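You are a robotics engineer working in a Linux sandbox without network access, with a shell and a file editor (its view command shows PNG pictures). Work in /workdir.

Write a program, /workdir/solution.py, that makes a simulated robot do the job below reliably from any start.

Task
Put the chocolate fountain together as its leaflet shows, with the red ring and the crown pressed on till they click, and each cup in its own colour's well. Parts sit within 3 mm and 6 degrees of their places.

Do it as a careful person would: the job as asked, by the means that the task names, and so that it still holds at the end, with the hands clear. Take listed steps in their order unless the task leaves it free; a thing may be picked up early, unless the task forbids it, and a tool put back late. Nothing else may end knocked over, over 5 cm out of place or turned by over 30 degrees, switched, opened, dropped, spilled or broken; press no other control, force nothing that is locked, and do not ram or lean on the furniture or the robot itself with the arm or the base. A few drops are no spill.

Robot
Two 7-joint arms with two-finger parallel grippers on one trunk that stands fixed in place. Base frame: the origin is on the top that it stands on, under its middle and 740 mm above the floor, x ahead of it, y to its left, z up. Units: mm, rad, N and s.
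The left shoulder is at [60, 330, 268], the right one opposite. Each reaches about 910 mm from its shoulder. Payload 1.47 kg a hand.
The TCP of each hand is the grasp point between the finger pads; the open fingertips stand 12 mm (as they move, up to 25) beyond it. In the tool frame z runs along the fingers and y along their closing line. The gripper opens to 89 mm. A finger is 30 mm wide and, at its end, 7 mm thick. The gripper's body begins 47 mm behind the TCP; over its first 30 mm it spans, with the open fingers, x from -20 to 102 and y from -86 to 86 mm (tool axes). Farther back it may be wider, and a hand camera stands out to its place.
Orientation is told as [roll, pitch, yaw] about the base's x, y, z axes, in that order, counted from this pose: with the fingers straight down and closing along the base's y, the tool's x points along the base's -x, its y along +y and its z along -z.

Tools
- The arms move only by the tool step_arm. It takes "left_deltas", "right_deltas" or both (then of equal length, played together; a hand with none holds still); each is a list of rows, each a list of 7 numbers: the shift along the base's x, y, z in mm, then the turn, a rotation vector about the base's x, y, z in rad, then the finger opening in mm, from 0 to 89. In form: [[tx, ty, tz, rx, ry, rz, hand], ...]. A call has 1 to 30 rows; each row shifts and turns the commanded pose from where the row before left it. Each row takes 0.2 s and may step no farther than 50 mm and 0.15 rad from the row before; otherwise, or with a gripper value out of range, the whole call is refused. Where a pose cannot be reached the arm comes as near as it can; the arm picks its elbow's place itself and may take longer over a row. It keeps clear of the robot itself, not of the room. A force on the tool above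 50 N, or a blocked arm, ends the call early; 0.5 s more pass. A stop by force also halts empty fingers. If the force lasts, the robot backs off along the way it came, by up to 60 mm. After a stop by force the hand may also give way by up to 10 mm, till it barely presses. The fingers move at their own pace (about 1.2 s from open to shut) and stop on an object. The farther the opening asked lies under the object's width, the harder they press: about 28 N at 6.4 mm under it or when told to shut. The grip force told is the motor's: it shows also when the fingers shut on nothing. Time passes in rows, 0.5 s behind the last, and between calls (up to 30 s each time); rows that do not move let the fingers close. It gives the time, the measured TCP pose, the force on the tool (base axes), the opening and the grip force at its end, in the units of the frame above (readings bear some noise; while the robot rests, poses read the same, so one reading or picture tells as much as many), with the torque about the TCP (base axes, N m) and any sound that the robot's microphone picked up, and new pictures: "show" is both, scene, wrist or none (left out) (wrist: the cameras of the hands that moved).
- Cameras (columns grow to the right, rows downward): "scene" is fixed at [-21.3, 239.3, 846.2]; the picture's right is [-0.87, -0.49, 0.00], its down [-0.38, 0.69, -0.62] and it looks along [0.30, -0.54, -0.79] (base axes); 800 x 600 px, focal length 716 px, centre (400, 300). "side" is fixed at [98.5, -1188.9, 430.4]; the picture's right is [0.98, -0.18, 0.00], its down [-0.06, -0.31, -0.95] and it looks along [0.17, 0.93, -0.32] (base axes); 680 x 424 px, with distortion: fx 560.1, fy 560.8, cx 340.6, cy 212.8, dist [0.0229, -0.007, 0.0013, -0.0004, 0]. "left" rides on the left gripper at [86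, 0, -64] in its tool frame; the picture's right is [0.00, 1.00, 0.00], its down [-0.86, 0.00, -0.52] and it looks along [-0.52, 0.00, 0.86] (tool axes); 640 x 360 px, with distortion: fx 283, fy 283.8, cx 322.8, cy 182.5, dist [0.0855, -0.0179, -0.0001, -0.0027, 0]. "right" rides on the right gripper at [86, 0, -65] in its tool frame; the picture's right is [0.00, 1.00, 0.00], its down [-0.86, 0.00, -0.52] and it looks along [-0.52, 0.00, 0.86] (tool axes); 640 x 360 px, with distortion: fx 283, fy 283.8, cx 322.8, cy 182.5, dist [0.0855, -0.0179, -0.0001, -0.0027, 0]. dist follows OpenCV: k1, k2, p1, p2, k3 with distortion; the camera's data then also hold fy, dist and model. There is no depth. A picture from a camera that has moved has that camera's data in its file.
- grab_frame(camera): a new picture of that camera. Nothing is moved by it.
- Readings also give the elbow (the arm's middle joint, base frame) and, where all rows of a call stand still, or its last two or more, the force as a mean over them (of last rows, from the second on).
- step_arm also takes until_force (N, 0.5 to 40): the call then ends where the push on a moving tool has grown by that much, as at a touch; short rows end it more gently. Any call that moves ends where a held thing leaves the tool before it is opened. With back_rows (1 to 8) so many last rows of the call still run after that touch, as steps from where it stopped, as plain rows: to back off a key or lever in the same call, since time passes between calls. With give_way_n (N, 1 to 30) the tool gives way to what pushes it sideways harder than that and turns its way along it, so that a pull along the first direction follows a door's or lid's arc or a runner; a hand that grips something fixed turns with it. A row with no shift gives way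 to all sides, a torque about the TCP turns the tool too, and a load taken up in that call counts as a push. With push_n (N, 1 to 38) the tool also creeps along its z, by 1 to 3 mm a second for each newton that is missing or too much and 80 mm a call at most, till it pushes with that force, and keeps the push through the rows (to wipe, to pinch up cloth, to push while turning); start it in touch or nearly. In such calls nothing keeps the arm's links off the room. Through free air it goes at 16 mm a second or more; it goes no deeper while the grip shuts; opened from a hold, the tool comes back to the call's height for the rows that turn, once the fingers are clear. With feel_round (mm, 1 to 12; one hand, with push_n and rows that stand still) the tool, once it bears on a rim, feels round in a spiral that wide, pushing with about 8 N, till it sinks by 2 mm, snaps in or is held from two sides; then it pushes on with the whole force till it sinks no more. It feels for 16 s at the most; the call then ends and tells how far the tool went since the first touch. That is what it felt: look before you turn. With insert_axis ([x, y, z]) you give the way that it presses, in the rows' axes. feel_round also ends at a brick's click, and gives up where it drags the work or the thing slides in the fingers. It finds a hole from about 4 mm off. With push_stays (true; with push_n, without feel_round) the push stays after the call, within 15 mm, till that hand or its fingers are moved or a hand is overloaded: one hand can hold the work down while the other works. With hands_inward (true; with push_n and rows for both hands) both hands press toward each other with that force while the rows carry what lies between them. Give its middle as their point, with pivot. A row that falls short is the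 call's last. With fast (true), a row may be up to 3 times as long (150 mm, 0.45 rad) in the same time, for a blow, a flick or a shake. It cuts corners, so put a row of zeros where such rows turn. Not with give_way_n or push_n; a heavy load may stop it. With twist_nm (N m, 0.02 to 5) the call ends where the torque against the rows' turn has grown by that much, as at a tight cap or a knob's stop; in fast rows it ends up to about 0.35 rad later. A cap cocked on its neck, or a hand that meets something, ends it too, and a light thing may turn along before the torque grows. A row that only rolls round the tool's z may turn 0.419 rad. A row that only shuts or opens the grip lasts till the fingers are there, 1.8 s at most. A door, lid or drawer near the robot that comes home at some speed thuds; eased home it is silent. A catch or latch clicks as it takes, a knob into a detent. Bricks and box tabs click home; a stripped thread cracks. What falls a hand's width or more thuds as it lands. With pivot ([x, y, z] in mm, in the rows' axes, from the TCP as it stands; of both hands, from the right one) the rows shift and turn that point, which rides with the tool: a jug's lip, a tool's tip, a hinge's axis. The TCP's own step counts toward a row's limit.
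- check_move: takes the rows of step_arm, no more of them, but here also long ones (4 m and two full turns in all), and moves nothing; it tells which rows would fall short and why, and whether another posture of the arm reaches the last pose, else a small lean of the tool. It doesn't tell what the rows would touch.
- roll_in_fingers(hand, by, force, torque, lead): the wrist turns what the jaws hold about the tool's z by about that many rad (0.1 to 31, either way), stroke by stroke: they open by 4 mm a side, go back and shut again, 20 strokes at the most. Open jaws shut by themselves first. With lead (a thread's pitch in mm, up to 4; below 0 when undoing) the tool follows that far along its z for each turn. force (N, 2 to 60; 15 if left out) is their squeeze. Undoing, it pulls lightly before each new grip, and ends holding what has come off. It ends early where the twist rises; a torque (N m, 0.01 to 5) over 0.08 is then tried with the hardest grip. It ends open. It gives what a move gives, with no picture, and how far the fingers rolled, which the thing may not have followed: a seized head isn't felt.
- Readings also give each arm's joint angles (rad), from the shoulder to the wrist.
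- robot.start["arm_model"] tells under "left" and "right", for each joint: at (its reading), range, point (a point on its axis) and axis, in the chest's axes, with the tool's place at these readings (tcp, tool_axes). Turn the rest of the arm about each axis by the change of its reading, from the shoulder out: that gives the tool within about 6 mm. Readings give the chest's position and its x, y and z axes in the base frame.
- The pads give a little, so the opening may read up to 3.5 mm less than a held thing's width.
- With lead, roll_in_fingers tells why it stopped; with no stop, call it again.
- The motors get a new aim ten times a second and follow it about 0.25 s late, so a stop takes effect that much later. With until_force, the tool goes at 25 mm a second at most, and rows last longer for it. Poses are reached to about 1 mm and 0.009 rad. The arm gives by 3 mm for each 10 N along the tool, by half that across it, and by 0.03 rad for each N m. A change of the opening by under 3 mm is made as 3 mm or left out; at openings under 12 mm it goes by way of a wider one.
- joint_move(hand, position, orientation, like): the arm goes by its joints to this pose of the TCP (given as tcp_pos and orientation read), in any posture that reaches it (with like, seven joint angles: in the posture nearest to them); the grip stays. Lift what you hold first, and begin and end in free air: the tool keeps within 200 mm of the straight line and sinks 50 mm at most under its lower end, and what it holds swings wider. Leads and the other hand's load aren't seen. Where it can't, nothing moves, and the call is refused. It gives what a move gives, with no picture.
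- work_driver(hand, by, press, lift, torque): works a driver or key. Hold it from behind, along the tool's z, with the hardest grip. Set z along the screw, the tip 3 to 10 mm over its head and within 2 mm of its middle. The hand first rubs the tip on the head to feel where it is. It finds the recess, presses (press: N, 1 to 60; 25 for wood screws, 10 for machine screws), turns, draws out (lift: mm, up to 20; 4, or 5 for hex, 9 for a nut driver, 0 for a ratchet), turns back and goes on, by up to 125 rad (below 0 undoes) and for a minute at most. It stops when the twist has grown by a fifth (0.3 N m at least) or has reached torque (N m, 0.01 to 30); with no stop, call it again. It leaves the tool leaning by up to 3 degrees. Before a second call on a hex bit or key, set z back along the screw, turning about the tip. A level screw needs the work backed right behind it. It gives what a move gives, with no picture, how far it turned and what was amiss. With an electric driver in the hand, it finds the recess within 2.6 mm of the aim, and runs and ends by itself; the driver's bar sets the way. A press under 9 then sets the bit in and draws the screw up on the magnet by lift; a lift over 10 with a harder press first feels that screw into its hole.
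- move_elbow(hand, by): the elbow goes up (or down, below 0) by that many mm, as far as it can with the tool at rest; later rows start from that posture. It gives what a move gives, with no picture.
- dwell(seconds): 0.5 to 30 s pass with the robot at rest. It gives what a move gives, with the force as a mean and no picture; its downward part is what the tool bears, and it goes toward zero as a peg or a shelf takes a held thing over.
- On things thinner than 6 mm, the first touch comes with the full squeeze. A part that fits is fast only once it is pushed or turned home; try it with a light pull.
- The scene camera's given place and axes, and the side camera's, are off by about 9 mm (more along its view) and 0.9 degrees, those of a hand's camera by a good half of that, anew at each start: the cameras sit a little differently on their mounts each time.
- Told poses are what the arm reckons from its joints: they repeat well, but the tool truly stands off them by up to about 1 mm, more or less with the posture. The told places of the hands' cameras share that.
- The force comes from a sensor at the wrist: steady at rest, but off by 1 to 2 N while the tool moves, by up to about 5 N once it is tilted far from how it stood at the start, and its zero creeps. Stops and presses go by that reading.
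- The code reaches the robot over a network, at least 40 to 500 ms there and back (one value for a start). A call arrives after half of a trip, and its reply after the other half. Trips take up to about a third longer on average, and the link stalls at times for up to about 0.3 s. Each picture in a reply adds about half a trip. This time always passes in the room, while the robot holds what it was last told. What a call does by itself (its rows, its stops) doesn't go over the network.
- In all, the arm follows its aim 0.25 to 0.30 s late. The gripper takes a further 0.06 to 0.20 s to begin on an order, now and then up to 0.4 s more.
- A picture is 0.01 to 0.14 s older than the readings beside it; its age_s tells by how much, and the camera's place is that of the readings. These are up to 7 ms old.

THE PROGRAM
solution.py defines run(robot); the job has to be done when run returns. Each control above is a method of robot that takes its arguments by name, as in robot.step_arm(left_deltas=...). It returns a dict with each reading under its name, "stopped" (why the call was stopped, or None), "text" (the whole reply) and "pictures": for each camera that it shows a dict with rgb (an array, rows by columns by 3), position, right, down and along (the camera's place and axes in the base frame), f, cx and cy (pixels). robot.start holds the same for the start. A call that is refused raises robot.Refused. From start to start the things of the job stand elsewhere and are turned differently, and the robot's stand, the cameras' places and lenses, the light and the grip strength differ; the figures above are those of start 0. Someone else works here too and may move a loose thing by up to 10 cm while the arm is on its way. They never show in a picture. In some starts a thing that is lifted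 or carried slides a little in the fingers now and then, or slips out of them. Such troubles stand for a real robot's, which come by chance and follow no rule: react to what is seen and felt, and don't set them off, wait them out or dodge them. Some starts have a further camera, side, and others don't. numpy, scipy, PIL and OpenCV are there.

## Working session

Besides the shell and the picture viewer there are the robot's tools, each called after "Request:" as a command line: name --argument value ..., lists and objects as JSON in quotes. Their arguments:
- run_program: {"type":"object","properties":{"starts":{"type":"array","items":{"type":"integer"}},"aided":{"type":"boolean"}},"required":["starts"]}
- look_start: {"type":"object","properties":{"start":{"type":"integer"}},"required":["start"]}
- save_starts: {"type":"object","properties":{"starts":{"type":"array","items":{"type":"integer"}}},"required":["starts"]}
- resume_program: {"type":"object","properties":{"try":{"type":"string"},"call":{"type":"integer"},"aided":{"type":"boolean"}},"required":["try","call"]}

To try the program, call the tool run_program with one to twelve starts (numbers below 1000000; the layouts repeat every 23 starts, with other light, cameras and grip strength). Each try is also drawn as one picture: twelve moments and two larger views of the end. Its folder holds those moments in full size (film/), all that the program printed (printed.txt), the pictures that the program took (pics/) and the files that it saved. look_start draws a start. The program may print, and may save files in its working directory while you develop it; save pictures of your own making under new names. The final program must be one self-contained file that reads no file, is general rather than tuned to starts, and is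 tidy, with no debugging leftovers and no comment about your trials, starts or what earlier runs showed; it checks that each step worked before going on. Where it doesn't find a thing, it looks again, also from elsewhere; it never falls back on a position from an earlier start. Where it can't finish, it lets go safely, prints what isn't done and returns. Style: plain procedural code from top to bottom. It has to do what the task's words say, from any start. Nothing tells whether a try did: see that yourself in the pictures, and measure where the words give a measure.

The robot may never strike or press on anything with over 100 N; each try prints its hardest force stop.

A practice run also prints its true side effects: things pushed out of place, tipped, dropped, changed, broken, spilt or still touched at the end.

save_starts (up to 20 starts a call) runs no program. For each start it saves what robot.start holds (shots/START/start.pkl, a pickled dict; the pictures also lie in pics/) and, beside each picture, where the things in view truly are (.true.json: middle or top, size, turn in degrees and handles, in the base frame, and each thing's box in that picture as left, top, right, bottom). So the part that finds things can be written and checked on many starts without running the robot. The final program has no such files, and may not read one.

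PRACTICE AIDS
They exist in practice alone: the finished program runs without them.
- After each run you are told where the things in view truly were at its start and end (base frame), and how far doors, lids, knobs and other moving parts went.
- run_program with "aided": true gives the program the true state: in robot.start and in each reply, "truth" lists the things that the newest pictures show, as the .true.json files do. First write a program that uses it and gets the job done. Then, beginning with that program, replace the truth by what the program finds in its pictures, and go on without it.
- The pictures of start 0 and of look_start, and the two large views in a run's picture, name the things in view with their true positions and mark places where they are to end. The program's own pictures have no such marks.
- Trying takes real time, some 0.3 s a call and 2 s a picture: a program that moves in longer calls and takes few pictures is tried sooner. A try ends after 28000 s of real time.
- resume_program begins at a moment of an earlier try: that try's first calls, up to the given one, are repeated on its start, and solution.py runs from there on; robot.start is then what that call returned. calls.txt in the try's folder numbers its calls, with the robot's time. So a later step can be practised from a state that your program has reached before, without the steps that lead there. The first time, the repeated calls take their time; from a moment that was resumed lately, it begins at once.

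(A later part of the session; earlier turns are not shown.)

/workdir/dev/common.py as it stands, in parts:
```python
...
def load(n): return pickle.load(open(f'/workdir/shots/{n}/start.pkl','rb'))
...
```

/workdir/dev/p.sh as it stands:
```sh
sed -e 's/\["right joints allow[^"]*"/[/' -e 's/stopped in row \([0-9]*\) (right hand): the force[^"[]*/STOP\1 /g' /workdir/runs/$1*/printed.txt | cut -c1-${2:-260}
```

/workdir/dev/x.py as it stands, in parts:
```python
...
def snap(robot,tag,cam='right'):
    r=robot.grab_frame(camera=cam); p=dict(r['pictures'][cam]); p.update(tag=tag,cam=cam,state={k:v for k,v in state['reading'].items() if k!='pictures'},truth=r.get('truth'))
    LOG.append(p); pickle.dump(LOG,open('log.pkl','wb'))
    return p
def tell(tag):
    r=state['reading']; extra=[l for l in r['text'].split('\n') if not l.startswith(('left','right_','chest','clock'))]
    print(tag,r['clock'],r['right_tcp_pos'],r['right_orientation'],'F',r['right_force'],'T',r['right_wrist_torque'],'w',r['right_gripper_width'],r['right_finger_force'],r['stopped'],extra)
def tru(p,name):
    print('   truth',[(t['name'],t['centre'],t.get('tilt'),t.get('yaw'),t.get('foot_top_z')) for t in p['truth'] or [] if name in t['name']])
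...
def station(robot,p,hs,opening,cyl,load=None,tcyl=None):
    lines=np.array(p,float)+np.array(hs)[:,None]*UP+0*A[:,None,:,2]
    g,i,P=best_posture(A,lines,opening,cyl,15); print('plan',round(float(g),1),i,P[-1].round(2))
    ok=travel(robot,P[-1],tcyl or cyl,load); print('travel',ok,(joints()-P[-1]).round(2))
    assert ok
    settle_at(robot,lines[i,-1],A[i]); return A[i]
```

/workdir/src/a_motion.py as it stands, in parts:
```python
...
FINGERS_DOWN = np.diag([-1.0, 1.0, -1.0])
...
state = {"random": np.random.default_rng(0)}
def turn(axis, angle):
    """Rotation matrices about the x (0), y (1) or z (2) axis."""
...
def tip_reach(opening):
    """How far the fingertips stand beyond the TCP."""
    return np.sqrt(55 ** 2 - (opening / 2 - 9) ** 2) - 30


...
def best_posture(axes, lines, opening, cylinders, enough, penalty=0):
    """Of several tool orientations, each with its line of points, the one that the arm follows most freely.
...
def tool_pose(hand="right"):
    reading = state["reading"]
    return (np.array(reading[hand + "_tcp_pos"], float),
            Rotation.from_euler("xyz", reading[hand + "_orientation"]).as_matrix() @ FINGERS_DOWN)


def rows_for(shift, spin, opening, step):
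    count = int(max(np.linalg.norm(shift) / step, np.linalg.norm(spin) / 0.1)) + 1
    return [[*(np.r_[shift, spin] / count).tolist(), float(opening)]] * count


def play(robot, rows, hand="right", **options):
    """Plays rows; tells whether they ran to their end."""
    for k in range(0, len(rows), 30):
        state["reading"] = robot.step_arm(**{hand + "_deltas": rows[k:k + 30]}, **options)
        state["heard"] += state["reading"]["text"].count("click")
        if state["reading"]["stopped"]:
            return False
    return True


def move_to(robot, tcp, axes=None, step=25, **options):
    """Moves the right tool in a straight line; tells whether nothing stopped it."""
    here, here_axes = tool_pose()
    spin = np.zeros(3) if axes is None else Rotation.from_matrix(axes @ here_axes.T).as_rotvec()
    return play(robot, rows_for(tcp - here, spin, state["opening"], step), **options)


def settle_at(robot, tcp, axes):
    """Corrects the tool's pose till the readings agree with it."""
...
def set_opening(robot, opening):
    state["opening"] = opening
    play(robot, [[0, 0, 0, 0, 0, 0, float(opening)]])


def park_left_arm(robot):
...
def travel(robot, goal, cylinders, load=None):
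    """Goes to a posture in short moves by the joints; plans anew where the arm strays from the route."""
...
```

View /tmp/a.png

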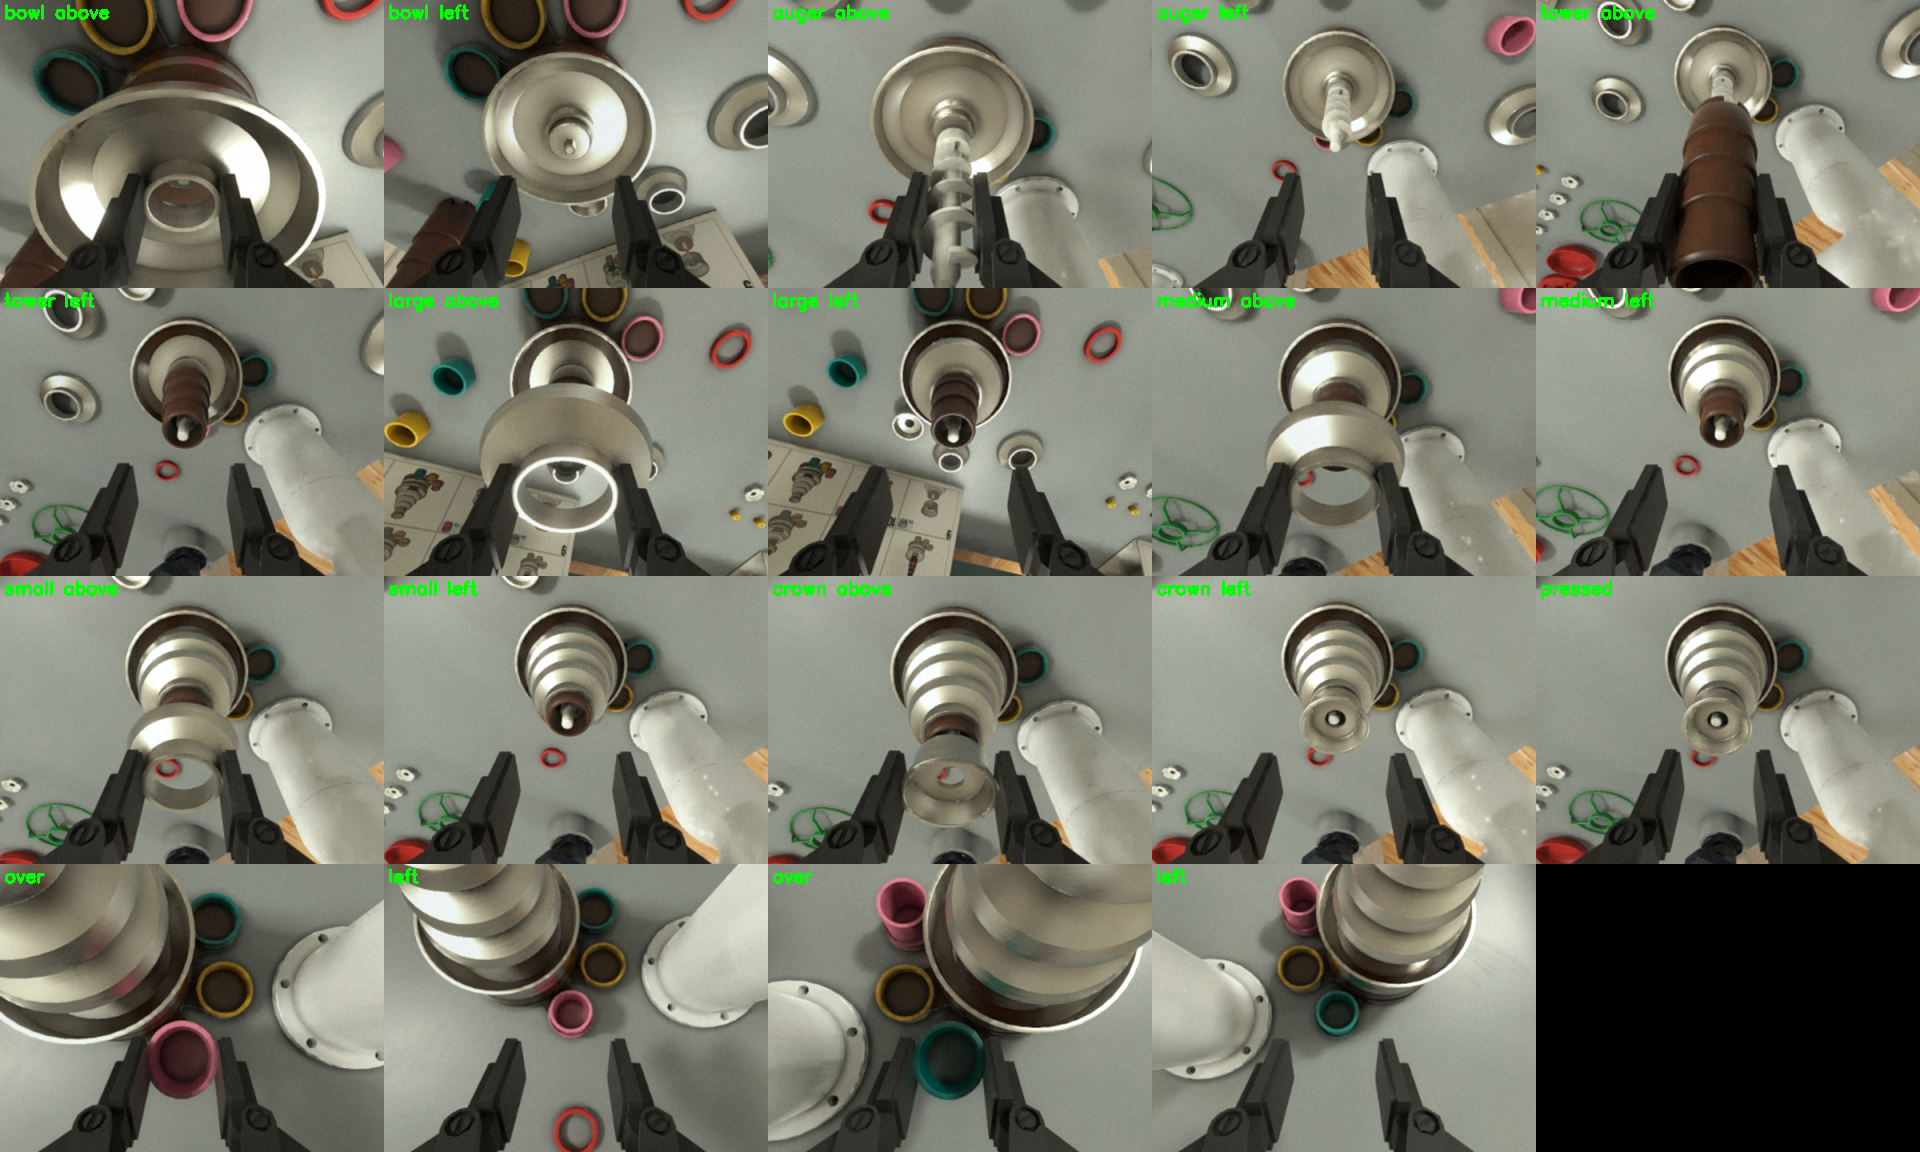

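```bash
cd /workdir; cp solution.py dev/mech2.py; cat > solution.py <<'E'
import sys; sys.path.insert(0,'/workdir/dev')
from x import *
def run(robot):
    state.update(reading=robot.start,leaflets=[(487,-430,210),(487,410,210)],heard=0,opening=59)
    park_left_arm(robot)
    B=np.array([261.45,-317.7]); R=tool_pose()[1]
    set_opening(robot,40); e=tip_reach(40)
    p=np.array([*B,212+e]); move_to(robot,p); settle_at(robot,p,R)
    move_to(robot,p-[0,0,10],step=1,until_force=4); tell('touch'); print(tool_pose()[0][2]-e)
    for f in (15,25,32,38):
        play(robot,[[0,0,0,0,0,0,40]]*12,push_n=f); tell('press'); print(tool_pose()[0][2]-e)
        print([ (k,v) for k,v in state['reading'].items() if k not in ('text','pictures','truth') and not k.startswith(('left','right','chest'))])
    move_to(robot,p+[0,0,50]); tell('up'); tru(snap(robot,'pressed'),'crown')
    move_to(robot,p); settle_at(robot,p,R)
    move_to(robot,p-[0,0,30],step=0.8,until_force=38); tell('press2'); print(tool_pose()[0][2]-e)
    move_to(robot,p+[0,0,50]); tell('up'); tru(snap(robot,'pressed'),'fountain')
E
```

```text
(no output)
```

Request:
resume_program --try "013_start100" --call 245 --aided true

```text
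start 100: the program ran to its end; ended at 387 s after 21 calls; force stops 0; side effects: none; picture: runs/015_start100/film.png
truly, at the start (base frame, mm): fountain base middle [235.0, -316.0, 44.0], turned -92.0 degrees; fountain bowl middle [191.0, -45.0, 14.0], turned -177.0 degrees; fountain auger middle [395.0, -586.0, 61.0], turned -97.0 degrees; fountain tower middle [317.0, -531.0, 68.0], turned -5.0 degrees; large fountain tier middle [64.0, -532.0, 14.0], turned -169.0 degrees; medium fountain tier middle [366.0, -158.0, 14.0], turned -73.0 degrees; small fountain tier middle [416.0, -273.0, 14.0], turned -92.0 degrees; topping cup middle [201.0, -528.0, 17.0], turned -35.0 degrees; topping cup middle [420.0, -509.0, 17.0], turned 52.0 degrees; topping cup middle [318.0, -458.0, 17.0], turned -84.0 degrees; sealing ring middle [231.0, -170.0, 5.0], turned -175.0 degrees; fountain crown middle [373.0, -360.0, 12.0], turned -99.0 degrees; lid middle [720.0, -20.0, 354.0], turned 170.0 degrees; salad oil bottle middle [720.0, -20.0, 259.0], turned 170.0 degrees; spinner crank middle [714.0, -200.0, 288.0], turned to 0.0 degrees (shut 0.0, open 360.0); bee guard middle [412.0, 70.0, 7.0], turned -90.0 degrees
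truly, at the end (base frame, mm): fountain base middle [235.0, -316.0, 44.0], turned -92.0 degrees; fountain bowl middle [262.0, -317.0, 64.0], turned 3.0 degrees; fountain auger middle [262.0, -317.0, 137.0], turned -34.0 degrees; fountain tower middle [264.0, -317.0, 122.0], turned 36.0 degrees; large fountain tier middle [265.0, -317.0, 108.0], turned -85.0 degrees; medium fountain tier middle [265.0, -317.0, 138.0], turned -91.0 degrees; small fountain tier middle [265.0, -318.0, 166.0], turned -100.0 degrees; topping cup middle [201.0, -528.0, 17.0], turned -35.0 degrees; topping cup middle [420.0, -509.0, 17.0], turned 52.0 degrees; topping cup middle [318.0, -458.0, 17.0], turned -84.0 degrees; sealing ring middle [167.0, -141.0, 5.0], turned -175.0 degrees; fountain crown middle [264.0, -317.0, 194.0], turned -89.0 degrees; ant moat middle [350.0, 405.0, 11.0], turned -90.0 degrees; fountain leaflet middle [584.0, -430.0, 133.0], turned -90.0 degrees; feeder basin middle [245.0, 300.0, 12.0], turned -90.0 degrees; feeder leaflet middle [584.0, 410.0, 133.0], turned -90.0 degrees
truly, parts that move: spinner crank turns from 0 (shut) to 360 (open) degrees: 0 at the start, 0 to 0 on the way, 0 at the end
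1122565877007
[('stopped', None), ('clock', 360.9), ('heard', 'snap')]
press 364.0 [263.9, -317.6, 230.0] [0.002, 0.005, 2.271] F [-6.4, -0.1, 25.5] T [-0.09, 0.41, -0.02] w 38.1 5.4 None ["right joints allow a turn about the tool's z of: [2.618, -5.411]"]
206.11122565877008
[('stopped', None), ('clock', 364.0)]
press 367.1 [264.1, -317.2, 229.8] [0.004, 0.009, 2.271] F [-7.9, -1.7, 32.9] T [-0.17, 0.52, -0.03] w 38.8 7.1 None ["right joints allow a turn about the tool's z of: [2.618, -5.411]"]
205.9112256587701
[('stopped', None), ('clock', 367.1)]
press 370.9 [264.9, -317.2, 228.8] [-0.004, 0.009, 2.271] F [-8.8, -2.8, 37.3] T [-0.15, 0.49, -0.01] w 43.1 10.9 None ["right joints allow a turn about the tool's z of: [2.618, -5.236]"]
204.9112256587701
[('stopped', None), ('clock', 370.9)]
up 371.8 [259.6, -317.6, 241.0] [0.002, 0.0, 2.271] F [-0.2, -0.7, -0.5] T [0.09, -0.05, 0.0] w 48.7 0.7 stopped in row 2 (right hand): the held thing left the tool; the commanded pose is now the measured one ["right joints allow a turn about the tool's z of: [2.793, -5.585]", 'stopped in row 2 (right hand): the held thing left the tool; the commanded pose is now the measured one']
   truth [('fountain crown', [263.0, -317.0, 194.0], 0, -90.0, [182.0, 206.0])]
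press2 385.7 [265.3, -317.2, 229.5] [0.014, 0.009, 2.276] F [-11.1, -1.3, 44.6] T [-0.27, 0.82, -0.11] w 40.9 11.6 None ["right joints allow a turn about the tool's z of: [2.618, -5.236]"]
205.61122565877008
up 386.7 [257.9, -317.7, 261.7] [0.01, 0.0, 2.276] F [-0.6, -0.8, -1.3] T [0.13, -0.07, -0.01] w 40.3 0.1 stopped in row 3 (right hand): the held thing left the tool; the commanded pose is now the measured one ["right joints allow a turn about the tool's z of: [2.793, -5.76]", 'stopped in row 3 (right hand): the held thing left the tool; the commanded pose is now the measured one']
   truth [('fountain base', [235.0, -316.0, 44.0], 0, -92.0, [0.0, 87.0]), ('fountain bowl', [262.0, -317.0, 64.0], 0, 3.0, [50.0, 78.0]), ('fountain auger', [262.0, -317.0, 137.0], 0, -34.0, [76.0, 198.0]), ('fountain tower', [264.0, -317.0, 122.0], 0, 36.0, [54.0, 190.0]), ('large fountain tier', [265.0, -317.0, 108.0], 0, -85.0, [94.0, 121.0]), ('medium fountain tier', [265.0, -317.0, 138.0], 0, -91.0, [124.0, 151.0]), ('small fountain tier', [265.0, -318.0, 166.0], 0, -100.0, [152.0, 179.0]), ('fountain crown', [264.0, -317.0, 194.0], 0, -89.0, [182.0, 206.0]), ('fountain leaflet', [584.0, -430.0, 133.0], 0, -90.0, [0.0, 265.0])]
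```

```bash
cd /workdir; sh dev/p.sh 015 400| head -8; grep -n -i "snap\|heard\|sound" runs/01[34]*/printed.txt | head; python3 - <<'E'
import pickle
for r in ('013','014'):
    L=pickle.load(open(f'/workdir/runs/{r}_start100/log.pkl','rb'))
    print([(l['tag'],l['state'].get('heard')) for l in L if 'heard' in l['state']])
E
```

```text
touch 357.1 [261.5, -317.8, 231.5] [0.005, 0.0, 2.273] F [-0.9, -0.4, -0.2] T [0.06, -0.1, 0.01] w 40.0 0.2 STOP9 [, "STOP9 "]
207.61122565877008
press 360.9 [262.8, -317.7, 230.2] [-0.002, 0.005, 2.271] F [-3.2, -0.3, 16.2] T [-0.04, 0.15, 0.0] w 37.2 2.7 None [, 'heard: snap']
206.31122565877007
[('stopped', None), ('clock', 360.9), ('heard', 'snap')]
press 364.0 [263.9, -317.6, 230.0] [0.002, 0.005, 2.271] F [-6.4, -0.1, 25.5] T [-0.09, 0.41, -0.02] w 38.1 5.4 None []
206.11122565877008
[('stopped', None), ('clock', 364.0)]
[]
[]
```

```bash
cd /workdir; sed -i 's/state\["heard"\] += state\["reading"\]\["text"\].count("click")/state["heard"] += str(state["reading"].get("heard", ""))/' src/a_motion.py; cat > solution.py <<'E'
import sys; sys.path.insert(0,'/workdir/dev')
from x import *
def run(robot):
    state.update(reading=robot.start,leaflets=[(487,-430,210),(487,410,210)],heard='',opening=52)
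    park_left_arm(robot)
    B=np.array([261.45,-317.7]); cyl=[(-20,0,70,600),(317,-532,27,136),(395,-586,13,122)]; stack=[(*B,66,87)]
    w=44; z=1.5+tip_reach(w); set_opening(robot,60); x,y=231.5,-170
    for k in range(3):
        R=station(robot,(x,y,z),[0,60,120,180],60,cyl+stack)
        for h in (180,130,90,50,25):
            move_to(robot,np.array([x,y,z+h])); p=snap(robot,'hover'); t=[t for t in p['truth'] if t['name']=='sealing ring']; print(h,t)
            if t and np.hypot(t[0]['centre'][0]-x,t[0]['centre'][1]-y)>3: x,y=t[0]['centre'][:2]; break
        else: break
        move_to(robot,tool_pose()[0]*[1,1,0]+[0,0,z+180])
    settle_at(robot,np.array([x,y,z+25]),R)
    move_to(robot,np.array([x,y,z]),step=5,until_force=8); settle_at(robot,np.array([x,y,z]),R); tell('down')
    set_opening(robot,34); tell('grip'); snap(robot,'grip')
    move_to(robot,np.array([x,y,z+180])); tell('lift'); tru(snap(robot,'lift'),'ring')
    R=station(robot,(*B,66+z),[0,25,70],54,cyl,np.array([(0,0,20,22.)]),cyl+stack)
    p=np.array([*B,80+z]); move_to(robot,p); settle_at(robot,p,R); tell('above'); tru(snap(robot,'above'),'ring')
    move_to(robot,np.array([*B,62+z]),step=1.5,until_force=6); tell('insert'); print('   bottom at',tool_pose()[0][2]-z); tru(snap(robot,'in'),'ring')
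    for k in range(12):
        here=tool_pose()[0]; d=np.r_[(B-here[:2])*0.8,-2.0]
        play(robot,rows_for(d,np.zeros(3),34,1)); tell('press'); print('   bottom at',tool_pose()[0][2]-z)
        if state['heard'] or state['reading']['right_force'][2]>38: break
    tru(snap(robot,'pressed'),'ring')
    move_to(robot,tool_pose()[0]+[0,0,4],step=1); tell('relieved')
    set_opening(robot,54); move_to(robot,p+[0,0,60]); tru(snap(robot,'left'),'')
E
```

```text
(no output)
```

Request:
resume_program --try "013_start100" --call 35 --aided true

```text
start 100: the program ran to its end; ended at 99 s after 55 calls; force stops 0; side effects: none; picture: runs/016_start100/film.png
truly, at the start (base frame, mm): fountain base middle [235.0, -316.0, 44.0], turned -92.0 degrees; fountain bowl middle [191.0, -45.0, 14.0], turned -177.0 degrees; fountain auger middle [395.0, -586.0, 61.0], turned -97.0 degrees; fountain tower middle [317.0, -531.0, 68.0], turned -5.0 degrees; large fountain tier middle [64.0, -532.0, 14.0], turned -169.0 degrees; medium fountain tier middle [366.0, -158.0, 14.0], turned -73.0 degrees; small fountain tier middle [416.0, -273.0, 14.0], turned -92.0 degrees; topping cup middle [201.0, -528.0, 17.0], turned -35.0 degrees; topping cup middle [420.0, -509.0, 17.0], turned 52.0 degrees; topping cup middle [318.0, -458.0, 17.0], turned -84.0 degrees; sealing ring middle [231.0, -170.0, 5.0], turned -175.0 degrees; fountain crown middle [373.0, -360.0, 12.0], turned -99.0 degrees; lid middle [720.0, -20.0, 354.0], turned 170.0 degrees; salad oil bottle middle [720.0, -20.0, 259.0], turned 170.0 degrees; spinner crank middle [714.0, -200.0, 288.0], turned to 0.0 degrees (shut 0.0, open 360.0); bee guard middle [412.0, 70.0, 7.0], turned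 -90.0 degrees
truly, at the end (base frame, mm): fountain base middle [235.0, -316.0, 44.0], turned -92.0 degrees; fountain bowl middle [262.0, -317.0, 64.0], turned 3.0 degrees; fountain auger middle [395.0, -586.0, 61.0], turned -97.0 degrees; fountain tower middle [317.0, -531.0, 68.0], turned -5.0 degrees; large fountain tier middle [64.0, -532.0, 14.0], turned -169.0 degrees; medium fountain tier middle [366.0, -158.0, 14.0], turned -73.0 degrees; small fountain tier middle [416.0, -273.0, 14.0], turned -92.0 degrees; topping cup middle [201.0, -528.0, 17.0], turned -35.0 degrees; topping cup middle [420.0, -509.0, 17.0], turned 52.0 degrees; topping cup middle [318.0, -458.0, 17.0], turned -84.0 degrees; sealing ring middle [262.0, -317.0, 71.0], turned 145.0 degrees; fountain crown middle [373.0, -360.0, 12.0], turned -99.0 degrees; fountain leaflet middle [584.0, -430.0, 133.0], turned -90.0 degrees; feeder basin middle [245.0, 300.0, 12.0], turned -90.0 degrees; feeder leaflet middle [584.0, 410.0, 133.0], turned -90.0 degrees; feeder flower middle [356.0, 62.0, 5.0], turned -39.0 degrees
truly, parts that move: spinner crank turns from 0 (shut) to 360 (open) degrees: 0 at the start, 0 to 0 on the way, 0 at the end
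0, 0.01] w 44.0 23.9 stopped in row 13 (right hand): the force on the tool changed by as much as was asked; the commanded pose now lies on the row's line, as far along as the tool got ["right joints allow a turn about the tool's z of: [3.491, -4.014]", "stopped in row 13 (right hand): the force on the tool changed by as much as was asked; the commanded pose now lies on the row's line, as far along as the tool got"]
   bottom at 67.15844313645044
   truth [('sealing ring', [262.0, -317.0, 72.0], 0, 145.0, [67.0, 77.0])]
press 91.6 [261.8, -317.5, 92.0] [-0.002, -0.002, 0.698] F [1.6, -0.6, 5.0] T [0.01, 0.14, 0.0] w 44.0 24.3 None ["right joints allow a turn about the tool's z of: [3.491, -4.014]"]
   bottom at 67.05844313645045
press 92.9 [262.0, -317.8, 91.9] [-0.002, -0.003, 0.698] F [0.5, 1.1, 10.6] T [-0.01, 0.03, 0.0] w 44.0 23.6 None ["right joints allow a turn about the tool's z of: [3.491, -4.014]"]
   bottom at 66.95844313645046
press 94.1 [262.3, -317.4, 90.8] [0.0, -0.005, 0.698] F [0.3, 2.2, 13.7] T [0.07, 0.06, 0.01] w 44.0 24.4 None ["right joints allow a turn about the tool's z of: [3.491, -4.014]", 'heard: snap']
   bottom at 65.85844313645045
   truth [('sealing ring', [262.0, -317.0, 71.0], 0, 145.0, [66.0, 76.0])]
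relieved 95.9 [262.3, -317.4, 90.9] [0.0, -0.007, 0.698] F [2.5, 1.5, 1.9] T [0.05, -0.02, 0.01] w 44.0 24.1 None ["right joints allow a turn about the tool's z of: [3.491, -4.014]"]
   truth [('fountain base', [235.0, -316.0, 44.0], 0, -92.0, [0.0, 87.0]), ('fountain bowl', [262.0, -317.0, 64.0], 0, 3.0, [50.0, 78.0]), ('fountain auger', [395.0, -586.0, 61.0], 0, -97.0, [0.0, 122.0]), ('fountain tower', [317.0, -531.0, 68.0], 0, -5.0, [0.0, 136.0]), ('large fountain tier', [64.0, -532.0, 14.0], 0, -169.0, [0.0, 27.0]), ('medium fountain tier', [366.0, -158.0, 14.0], 0, -73.0, [0.0, 27.0]), ('small fountain tier', [416.0, -273.0, 14.0], 0, -92.0, [0.0, 27.0]), ('topping cup', [201.0, -528.0, 17.0], 0, -35.0, [0.0, 34.0]), ('topping cup', [420.0, -509.0, 17.0], 0, 52.0, [0.0, 34.0]), ('topping cup', [318.0, -458.0, 17.0], 0, -84.0, [0.0, 34.0]), ('sealing ring', [262.0, -317.0, 71.0], 0, 145.0, [66.0, 76.0]), ('fountain crown', [373.0, -360.0, 12.0], 0, -99.0, [0.0, 24.0]), ('fountain leaflet', [584.0, -430.0, 133.0], 0, -90.0, [0.0, 265.0]), ('ant moat', [350.0, 405.0, 11.0], 0, -90.0, [0.0, 22.0]), ('feeder basin', [245.0, 300.0, 12.0], 0, -90.0, [0.0, 24.0]), ('feeder leaflet', [584.0, 410.0, 133.0], 0, -90.0, [0.0, 265.0])]
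```

```bash
cd /workdir; sh dev/p.sh 016 300
```

```text
plan 22.4 4 [ 2.45 -1.01 -1.    2.48  2.34 -1.43  1.2 ]
travel True [-0.06  0.09  0.   -0.01  0.05  0.06 -0.08]
180 [{'name': 'sealing ring', 'centre': [231.0, -170.0, 5.0], 'size': [42.0, 44.0, 10.0], 'yaw': -175.0, 'tilt': 0, 'foot_top_z': [0.0, 10.0]}]
130 [{'name': 'sealing ring', 'centre': [231.0, -170.0, 5.0], 'size': [42.0, 44.0, 10.0], 'yaw': -175.0, 'tilt': 0, 'foot_top_z': [0.0, 10.0]}]
90 [{'name': 'sealing ring', 'centre': [231.0, -170.0, 5.0], 'size': [42.0, 44.0, 10.0], 'yaw': -175.0, 'tilt': 0, 'foot_top_z': [0.0, 10.0]}]
50 [{'name': 'sealing ring', 'centre': [231.0, -170.0, 5.0], 'size': [42.0, 44.0, 10.0], 'yaw': -175.0, 'tilt': 0, 'foot_top_z': [0.0, 10.0]}]
25 [{'name': 'sealing ring', 'centre': [167.0, -141.0, 5.0], 'size': [42.0, 44.0, 10.0], 'yaw': -175.0, 'tilt': 0, 'foot_top_z': [0.0, 10.0]}]
plan 15.3 8 [ 2.8  -1.14 -0.94  2.56  2.32 -1.51  0.93]
   landed off [-0.19  0.24  0.   -0.04  0.12  0.18 -0.23] [ 2.8  -1.14 -0.94  2.56  2.32 -1.51  0.93] None
travel True [-0.19  0.24  0.   -0.04  0.12  0.18 -0.23]
180 [{'name': 'sealing ring', 'centre': [167.0, -141.0, 5.0], 'size': [42.0, 44.0, 10.0], 'yaw': -175.0, 'tilt': 0, 'foot_top_z': [0.0, 10.0]}]
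130 [{'name': 'sealing ring', 'centre': [167.0, -141.0, 5.0], 'size': [42.0, 44.0, 10.0], 'yaw': -175.0, 'tilt': 0, 'foot_top_z': [0.0, 10.0]}]
90 [{'name': 'sealing ring', 'centre': [167.0, -141.0, 5.0], 'size': [42.0, 44.0, 10.0], 'yaw': -175.0, 'tilt': 0, 'foot_top_z': [0.0, 10.0]}]
50 [{'name': 'sealing ring', 'centre': [167.0, -141.0, 5.0], 'size': [42.0, 44.0, 10.0], 'yaw': -175.0, 'tilt': 0, 'foot_top_z': [0.0, 10.0]}]
25 [{'name': 'sealing ring', 'centre': [167.0, -141.0, 5.0], 'size': [42.0, 44.0, 10.0], 'yaw': -175.0, 'tilt': 0, 'foot_top_z': [0.0, 10.0]}]
down 75.0 [167.0, -140.9, 24.7] [-0.002, 0.004, 1.396] F [0.1, 0.4, 0.2] T [-0.06, 0.02, 0.01] w 60.5 0.1 None []
grip 76.5 [167.0, -140.9, 24.8] [-0.002, 0.004, 1.396] F [0.2, 0.2, 0.1] T [-0.05, 0.01, 0.01] w 44.0 24.5 None []
lift 78.9 [167.1, -141.1, 204.9] [0.0, 0.006, 1.396] F [0.0, 0.0, -0.6] T [0.0, -0.01, 0.0] w 44.0 24.1 None []
   truth [('sealing ring', [167.0, -141.0, 185.0], 0, -175.0, [180.0, 190.0]), ('perch ring', [230.0, 130.0, 12.0], 0, -90.0, [0.0, 24.0])]
plan 48.3 4 [ 1.67 -1.01 -0.99  2.67  2.32 -1.3   0.57]
travel True [ 0.01 -0.02  0.    0.01 -0.01 -0.01  0.02]
above 86.8 [261.3, -318.0, 105.3] [0.0, -0.002, 0.7] F [-0.2, -0.4, -0.2] T [0.06, -0.02, 0.0] w 44.0 23.6 None []
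   truth [('sealing ring', [261.0, -318.0, 85.0], 0, 145.0, [80.0, 90.0])]
insert 90.2 [261.9, -317.3, 92.1] [0.0, -0.002, 0.7] F [-0.1, -0.1, 0.8] T [-0.02, 0.0, 0.01] w 44.0 23.9 STOP13 [, "STOP13 "]
   bottom at 67.15844313645044
   truth [('sealing ring', [262.0, -317.0, 72.0], 0, 145.0, [67.0, 77.0])]
press 91.6 [261.8, -317.5, 92.0] [-0.002, -0.002, 0.698] F [1.6, -0.6, 5.0] T [0.01, 0.14, 0.0] w 44.0 24.3 None []
   bottom at 67.05844313645045
press 92.9 [262.0, -317.8, 91.9] [-0.002, -0.003, 0.698] F [0.5, 1.1, 10.6] T [-0.01, 0.03, 0.0] w 44.0 23.6 None []
   bottom at 66.95844313645046
press 94.1 [262.3, -317.4, 90.8] [0.0, -0.005, 0.698] F [0.3, 2.2, 13.7] T [0.07, 0.06, 0.01] w 44.0 24.4 None [, 'heard: snap']
   bottom at 65.85844313645045
   truth [('sealing ring', [262.0, -317.0, 71.0], 0, 145.0, [66.0, 76.0])]
relieved 95.9 [262.3, -317.4, 90.9] [0.0, -0.007, 0.698] F [2.5, 1.5, 1.9] T [0.05, -0.02, 0.01] w 44.0 24.1 None []
   truth [('fountain base', [235.0, -316.0, 44.0], 0, -92.0, [0.0, 87.0]), ('fountain bowl', [262.0, -317.0, 64.0], 0, 3.0, [50.0, 78.0]), ('fountain auger', [395.0, -586.0, 61.0], 0, -97.0, [0.0, 122.0]), ('fountain tower', [317.0, -531.0, 68.0], 0, -5.0, [0.0, 136.0]), ('large fountain tier', [64.
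```

```bash
cd /workdir
cp solution.py dev/mech3.py; cat > solution.py <<'E'
import sys; sys.path.insert(0,'/workdir/dev')
from x import *
def run(robot):
    state.update(reading=robot.start,leaflets=[(487,-430,210),(487,410,210)],heard='',opening=52)
    park_left_arm(robot)
    B=np.array([261.45,-317.7]); cyl=[(-20,0,70,600),(317,-532,27,136),(395,-586,13,122)]
    w=34; z=55+tip_reach(w); set_opening(robot,50)
    R=station(robot,(*B,z),[0,60,120,180],50,cyl)
    move_to(robot,np.array([*B,z+25])); settle_at(robot,np.array([*B,z+25]),R)
    move_to(robot,np.array([*B,z]),step=5,until_force=8); settle_at(robot,np.array([*B,z]),R); tell('down')
    set_opening(robot,24); tell('grip')
    for k in range(3):
        play(robot,rows_for(np.array([0,0,4.]),np.zeros(3),24,1.5)); tell('lift'); tru(snap(robot,'lift'),'base')
        if state['reading']['right_force'][2]<-18: break
    play(robot,rows_for(np.array([20,40,0.]),np.zeros(3),24,4),until_force=12); tell('shift'); tru(snap(robot,'shift'),'base')
    play(robot,rows_for(np.zeros(3),np.array([0,0,0.4]),24,4),until_force=12); tell('turn'); tru(snap(robot,'shift'),'base')
    p=tool_pose()[0]; p[2]=z
    move_to(robot,p,step=1.5); tell('set'); set_opening(robot,50); move_to(robot,p+[0,0,100]); tru(snap(robot,'left'),'base')
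E
```

```text
(no output)
```

Request:
run_program --starts '[100]' --aided true

```text
start 100: the program ran to its end; ended at 37 s after 27 calls; force stops 0; side effects: none; picture: runs/017_start100/film.png
truly, at the start (base frame, mm): fountain base middle [235.0, -316.0, 44.0], turned -92.0 degrees; fountain bowl middle [191.0, -45.0, 14.0], turned -177.0 degrees; fountain auger middle [395.0, -586.0, 61.0], turned -97.0 degrees; fountain tower middle [317.0, -531.0, 68.0], turned -5.0 degrees; large fountain tier middle [64.0, -532.0, 14.0], turned -169.0 degrees; medium fountain tier middle [366.0, -158.0, 14.0], turned -73.0 degrees; small fountain tier middle [416.0, -273.0, 14.0], turned -92.0 degrees; topping cup middle [201.0, -528.0, 17.0], turned -35.0 degrees; topping cup middle [420.0, -509.0, 17.0], turned 52.0 degrees; topping cup middle [318.0, -458.0, 17.0], turned -84.0 degrees; sealing ring middle [231.0, -170.0, 5.0], turned -175.0 degrees; fountain crown middle [373.0, -360.0, 12.0], turned -99.0 degrees; lid middle [720.0, -20.0, 354.0], turned 170.0 degrees; salad oil bottle middle [720.0, -20.0, 259.0], turned 170.0 degrees; spinner crank middle [714.0, -200.0, 288.0], turned to 0.0 degrees (shut 0.0, open 360.0); bee guard middle [412.0, 70.0, 7.0], turned -90.0 degrees
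truly, at the end (base frame, mm): fountain base middle [257.0, -288.0, 44.0], turned -69.0 degrees; fountain bowl middle [191.0, -45.0, 14.0], turned -177.0 degrees; fountain auger middle [395.0, -586.0, 61.0], turned -97.0 degrees; fountain tower middle [317.0, -531.0, 68.0], turned -5.0 degrees; large fountain tier middle [64.0, -532.0, 14.0], turned -169.0 degrees; medium fountain tier middle [366.0, -158.0, 14.0], turned -73.0 degrees; small fountain tier middle [416.0, -273.0, 14.0], turned -92.0 degrees; topping cup middle [201.0, -528.0, 17.0], turned -35.0 degrees; topping cup middle [420.0, -509.0, 17.0], turned 52.0 degrees; topping cup middle [318.0, -458.0, 17.0], turned -84.0 degrees; sealing ring middle [231.0, -170.0, 5.0], turned -175.0 degrees; fountain crown middle [373.0, -360.0, 12.0], turned -99.0 degrees; fountain leaflet middle [584.0, -430.0, 133.0], turned -90.0 degrees; ant moat middle [350.0, 405.0, 11.0], turned -90.0 degrees; feeder flower middle [356.0, 62.0, 5.0], turned -39.0 degrees; feeder basin middle [245.0, 300.0, 12.0], turned -90.0 degrees
truly, parts that move: spinner crank turns from 0 (shut) to 360 (open) degrees: 0 at the start, 0 to 0 on the way, 0 at the end
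plan 18.8 22 [-1.29 -0.79  0.75  2.41 -2.63 -1.39  1.64]
travel True [ 0.02  0.01 -0.01  0.   -0.    0.01  0.  ]
down 21.3 [261.3, -317.3, 79.6] [-0.004, -0.001, -2.444] F [-0.2, 0.0, -0.3] T [0.0, -0.03, 0.0] w 49.9 0.0 None ["right joints allow a turn about the tool's z of: [2.094, -5.411]"]
grip 22.8 [261.4, -317.3, 79.6] [-0.002, -0.001, -2.444] F [-1.6, 0.3, 0.9] T [-0.33, -0.32, 0.0] w 34.1 26.6 None ["right joints allow a turn about the tool's z of: [2.094, -5.411]"]
lift 24.1 [261.1, -317.3, 79.6] [-0.002, -0.001, -2.444] F [-0.4, 0.3, -12.0] T [0.07, 0.15, 0.0] w 34.1 26.9 None ["right joints allow a turn about the tool's z of: [2.094, -5.411]"]
   truth [('fountain base', [235.0, -316.0, 44.0], 0, -92.0, [0.0, 87.0])]
lift 25.5 [261.0, -317.5, 82.7] [0.0, 0.0, -2.443] F [-0.1, -0.3, -15.1] T [0.03, -0.14, 0.0] w 34.1 26.7 None ["right joints allow a turn about the tool's z of: [2.094, -5.411]"]
   truth [('fountain base', [235.0, -316.0, 47.0], 0, -92.0, [3.0, 90.0])]
lift 26.9 [261.8, -317.4, 90.8] [0.0, 0.0, -2.443] F [-0.1, -0.4, -14.7] T [0.04, -0.12, 0.0] w 34.1 26.5 None ["right joints allow a turn about the tool's z of: [2.094, -5.411]"]
   truth [('fountain base', [236.0, -316.0, 55.0], 0, -92.0, [11.0, 98.0])]
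shift 30.1 [281.8, -278.7, 90.7] [0.0, 0.0, -2.443] F [-0.1, 0.3, -14.9] T [-0.05, -0.14, 0.0] w 34.1 26.9 None ["right joints allow a turn about the tool's z of: [1.745, -5.585]"]
   truth [('fountain base', [256.0, -278.0, 55.0], 0, -92.0, [11.0, 99.0])]
turn 31.9 [281.4, -278.2, 90.8] [0.0, 0.0, -2.054] F [0.0, 0.0, -14.8] T [0.03, -0.11, 0.0] w 34.1 27.1 None ["right joints allow a turn about the tool's z of: [2.269, -5.236]"]
   truth [('fountain base', [257.0, -287.0, 55.0], 0, -70.0, [10.0, 99.0])]
set 34.4 [281.5, -278.2, 79.6] [0.002, -0.007, -2.046] F [-0.4, -0.5, -14.6] T [0.11, -0.12, 0.0] w 34.1 26.7 None ["right joints allow a turn about the tool's z of: [2.269, -5.236]"]
   truth [('fountain base', [257.0, -288.0, 44.0], 0, -69.0, [0.0, 87.0])]
```

```bash
cd /workdir
cat > solution.py <<'E'
import sys; sys.path.insert(0,'/workdir/dev')
from x import *
VIEWS=[(130,-560,180),(400,-560,-90),(270,-420,-30),(440,-300,0),(270,-220,40),(130,-90,150),(450,-70,90),(300,110,10)]
def run(robot):
    state.update(reading=robot.start,leaflets=[(480,-150,800)],heard='',opening=0)
    park_left_arm(robot); set_opening(robot,0)
    cyl=[(-20,0,70,900),(250,-250,900,140)]
    for x,y,az in VIEWS:
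        d=np.radians([0,15,-15,30,-30,45,-45,180,165,195,150,210])
        AA=turn(2,np.radians(az)+d)@turn(1,0.45)@FINGERS_DOWN
        lines=(np.array([x,y,390])-AA@[86,0,-65])[:,None]
        g,i,P=best_posture(AA,lines,0,cyl,20,np.abs(d)*5); print(round(float(g)),i,P.round(2))
        print(travel(robot,P[0],cyl)); snap(robot,'survey')
E
```

```text
(no output)
```

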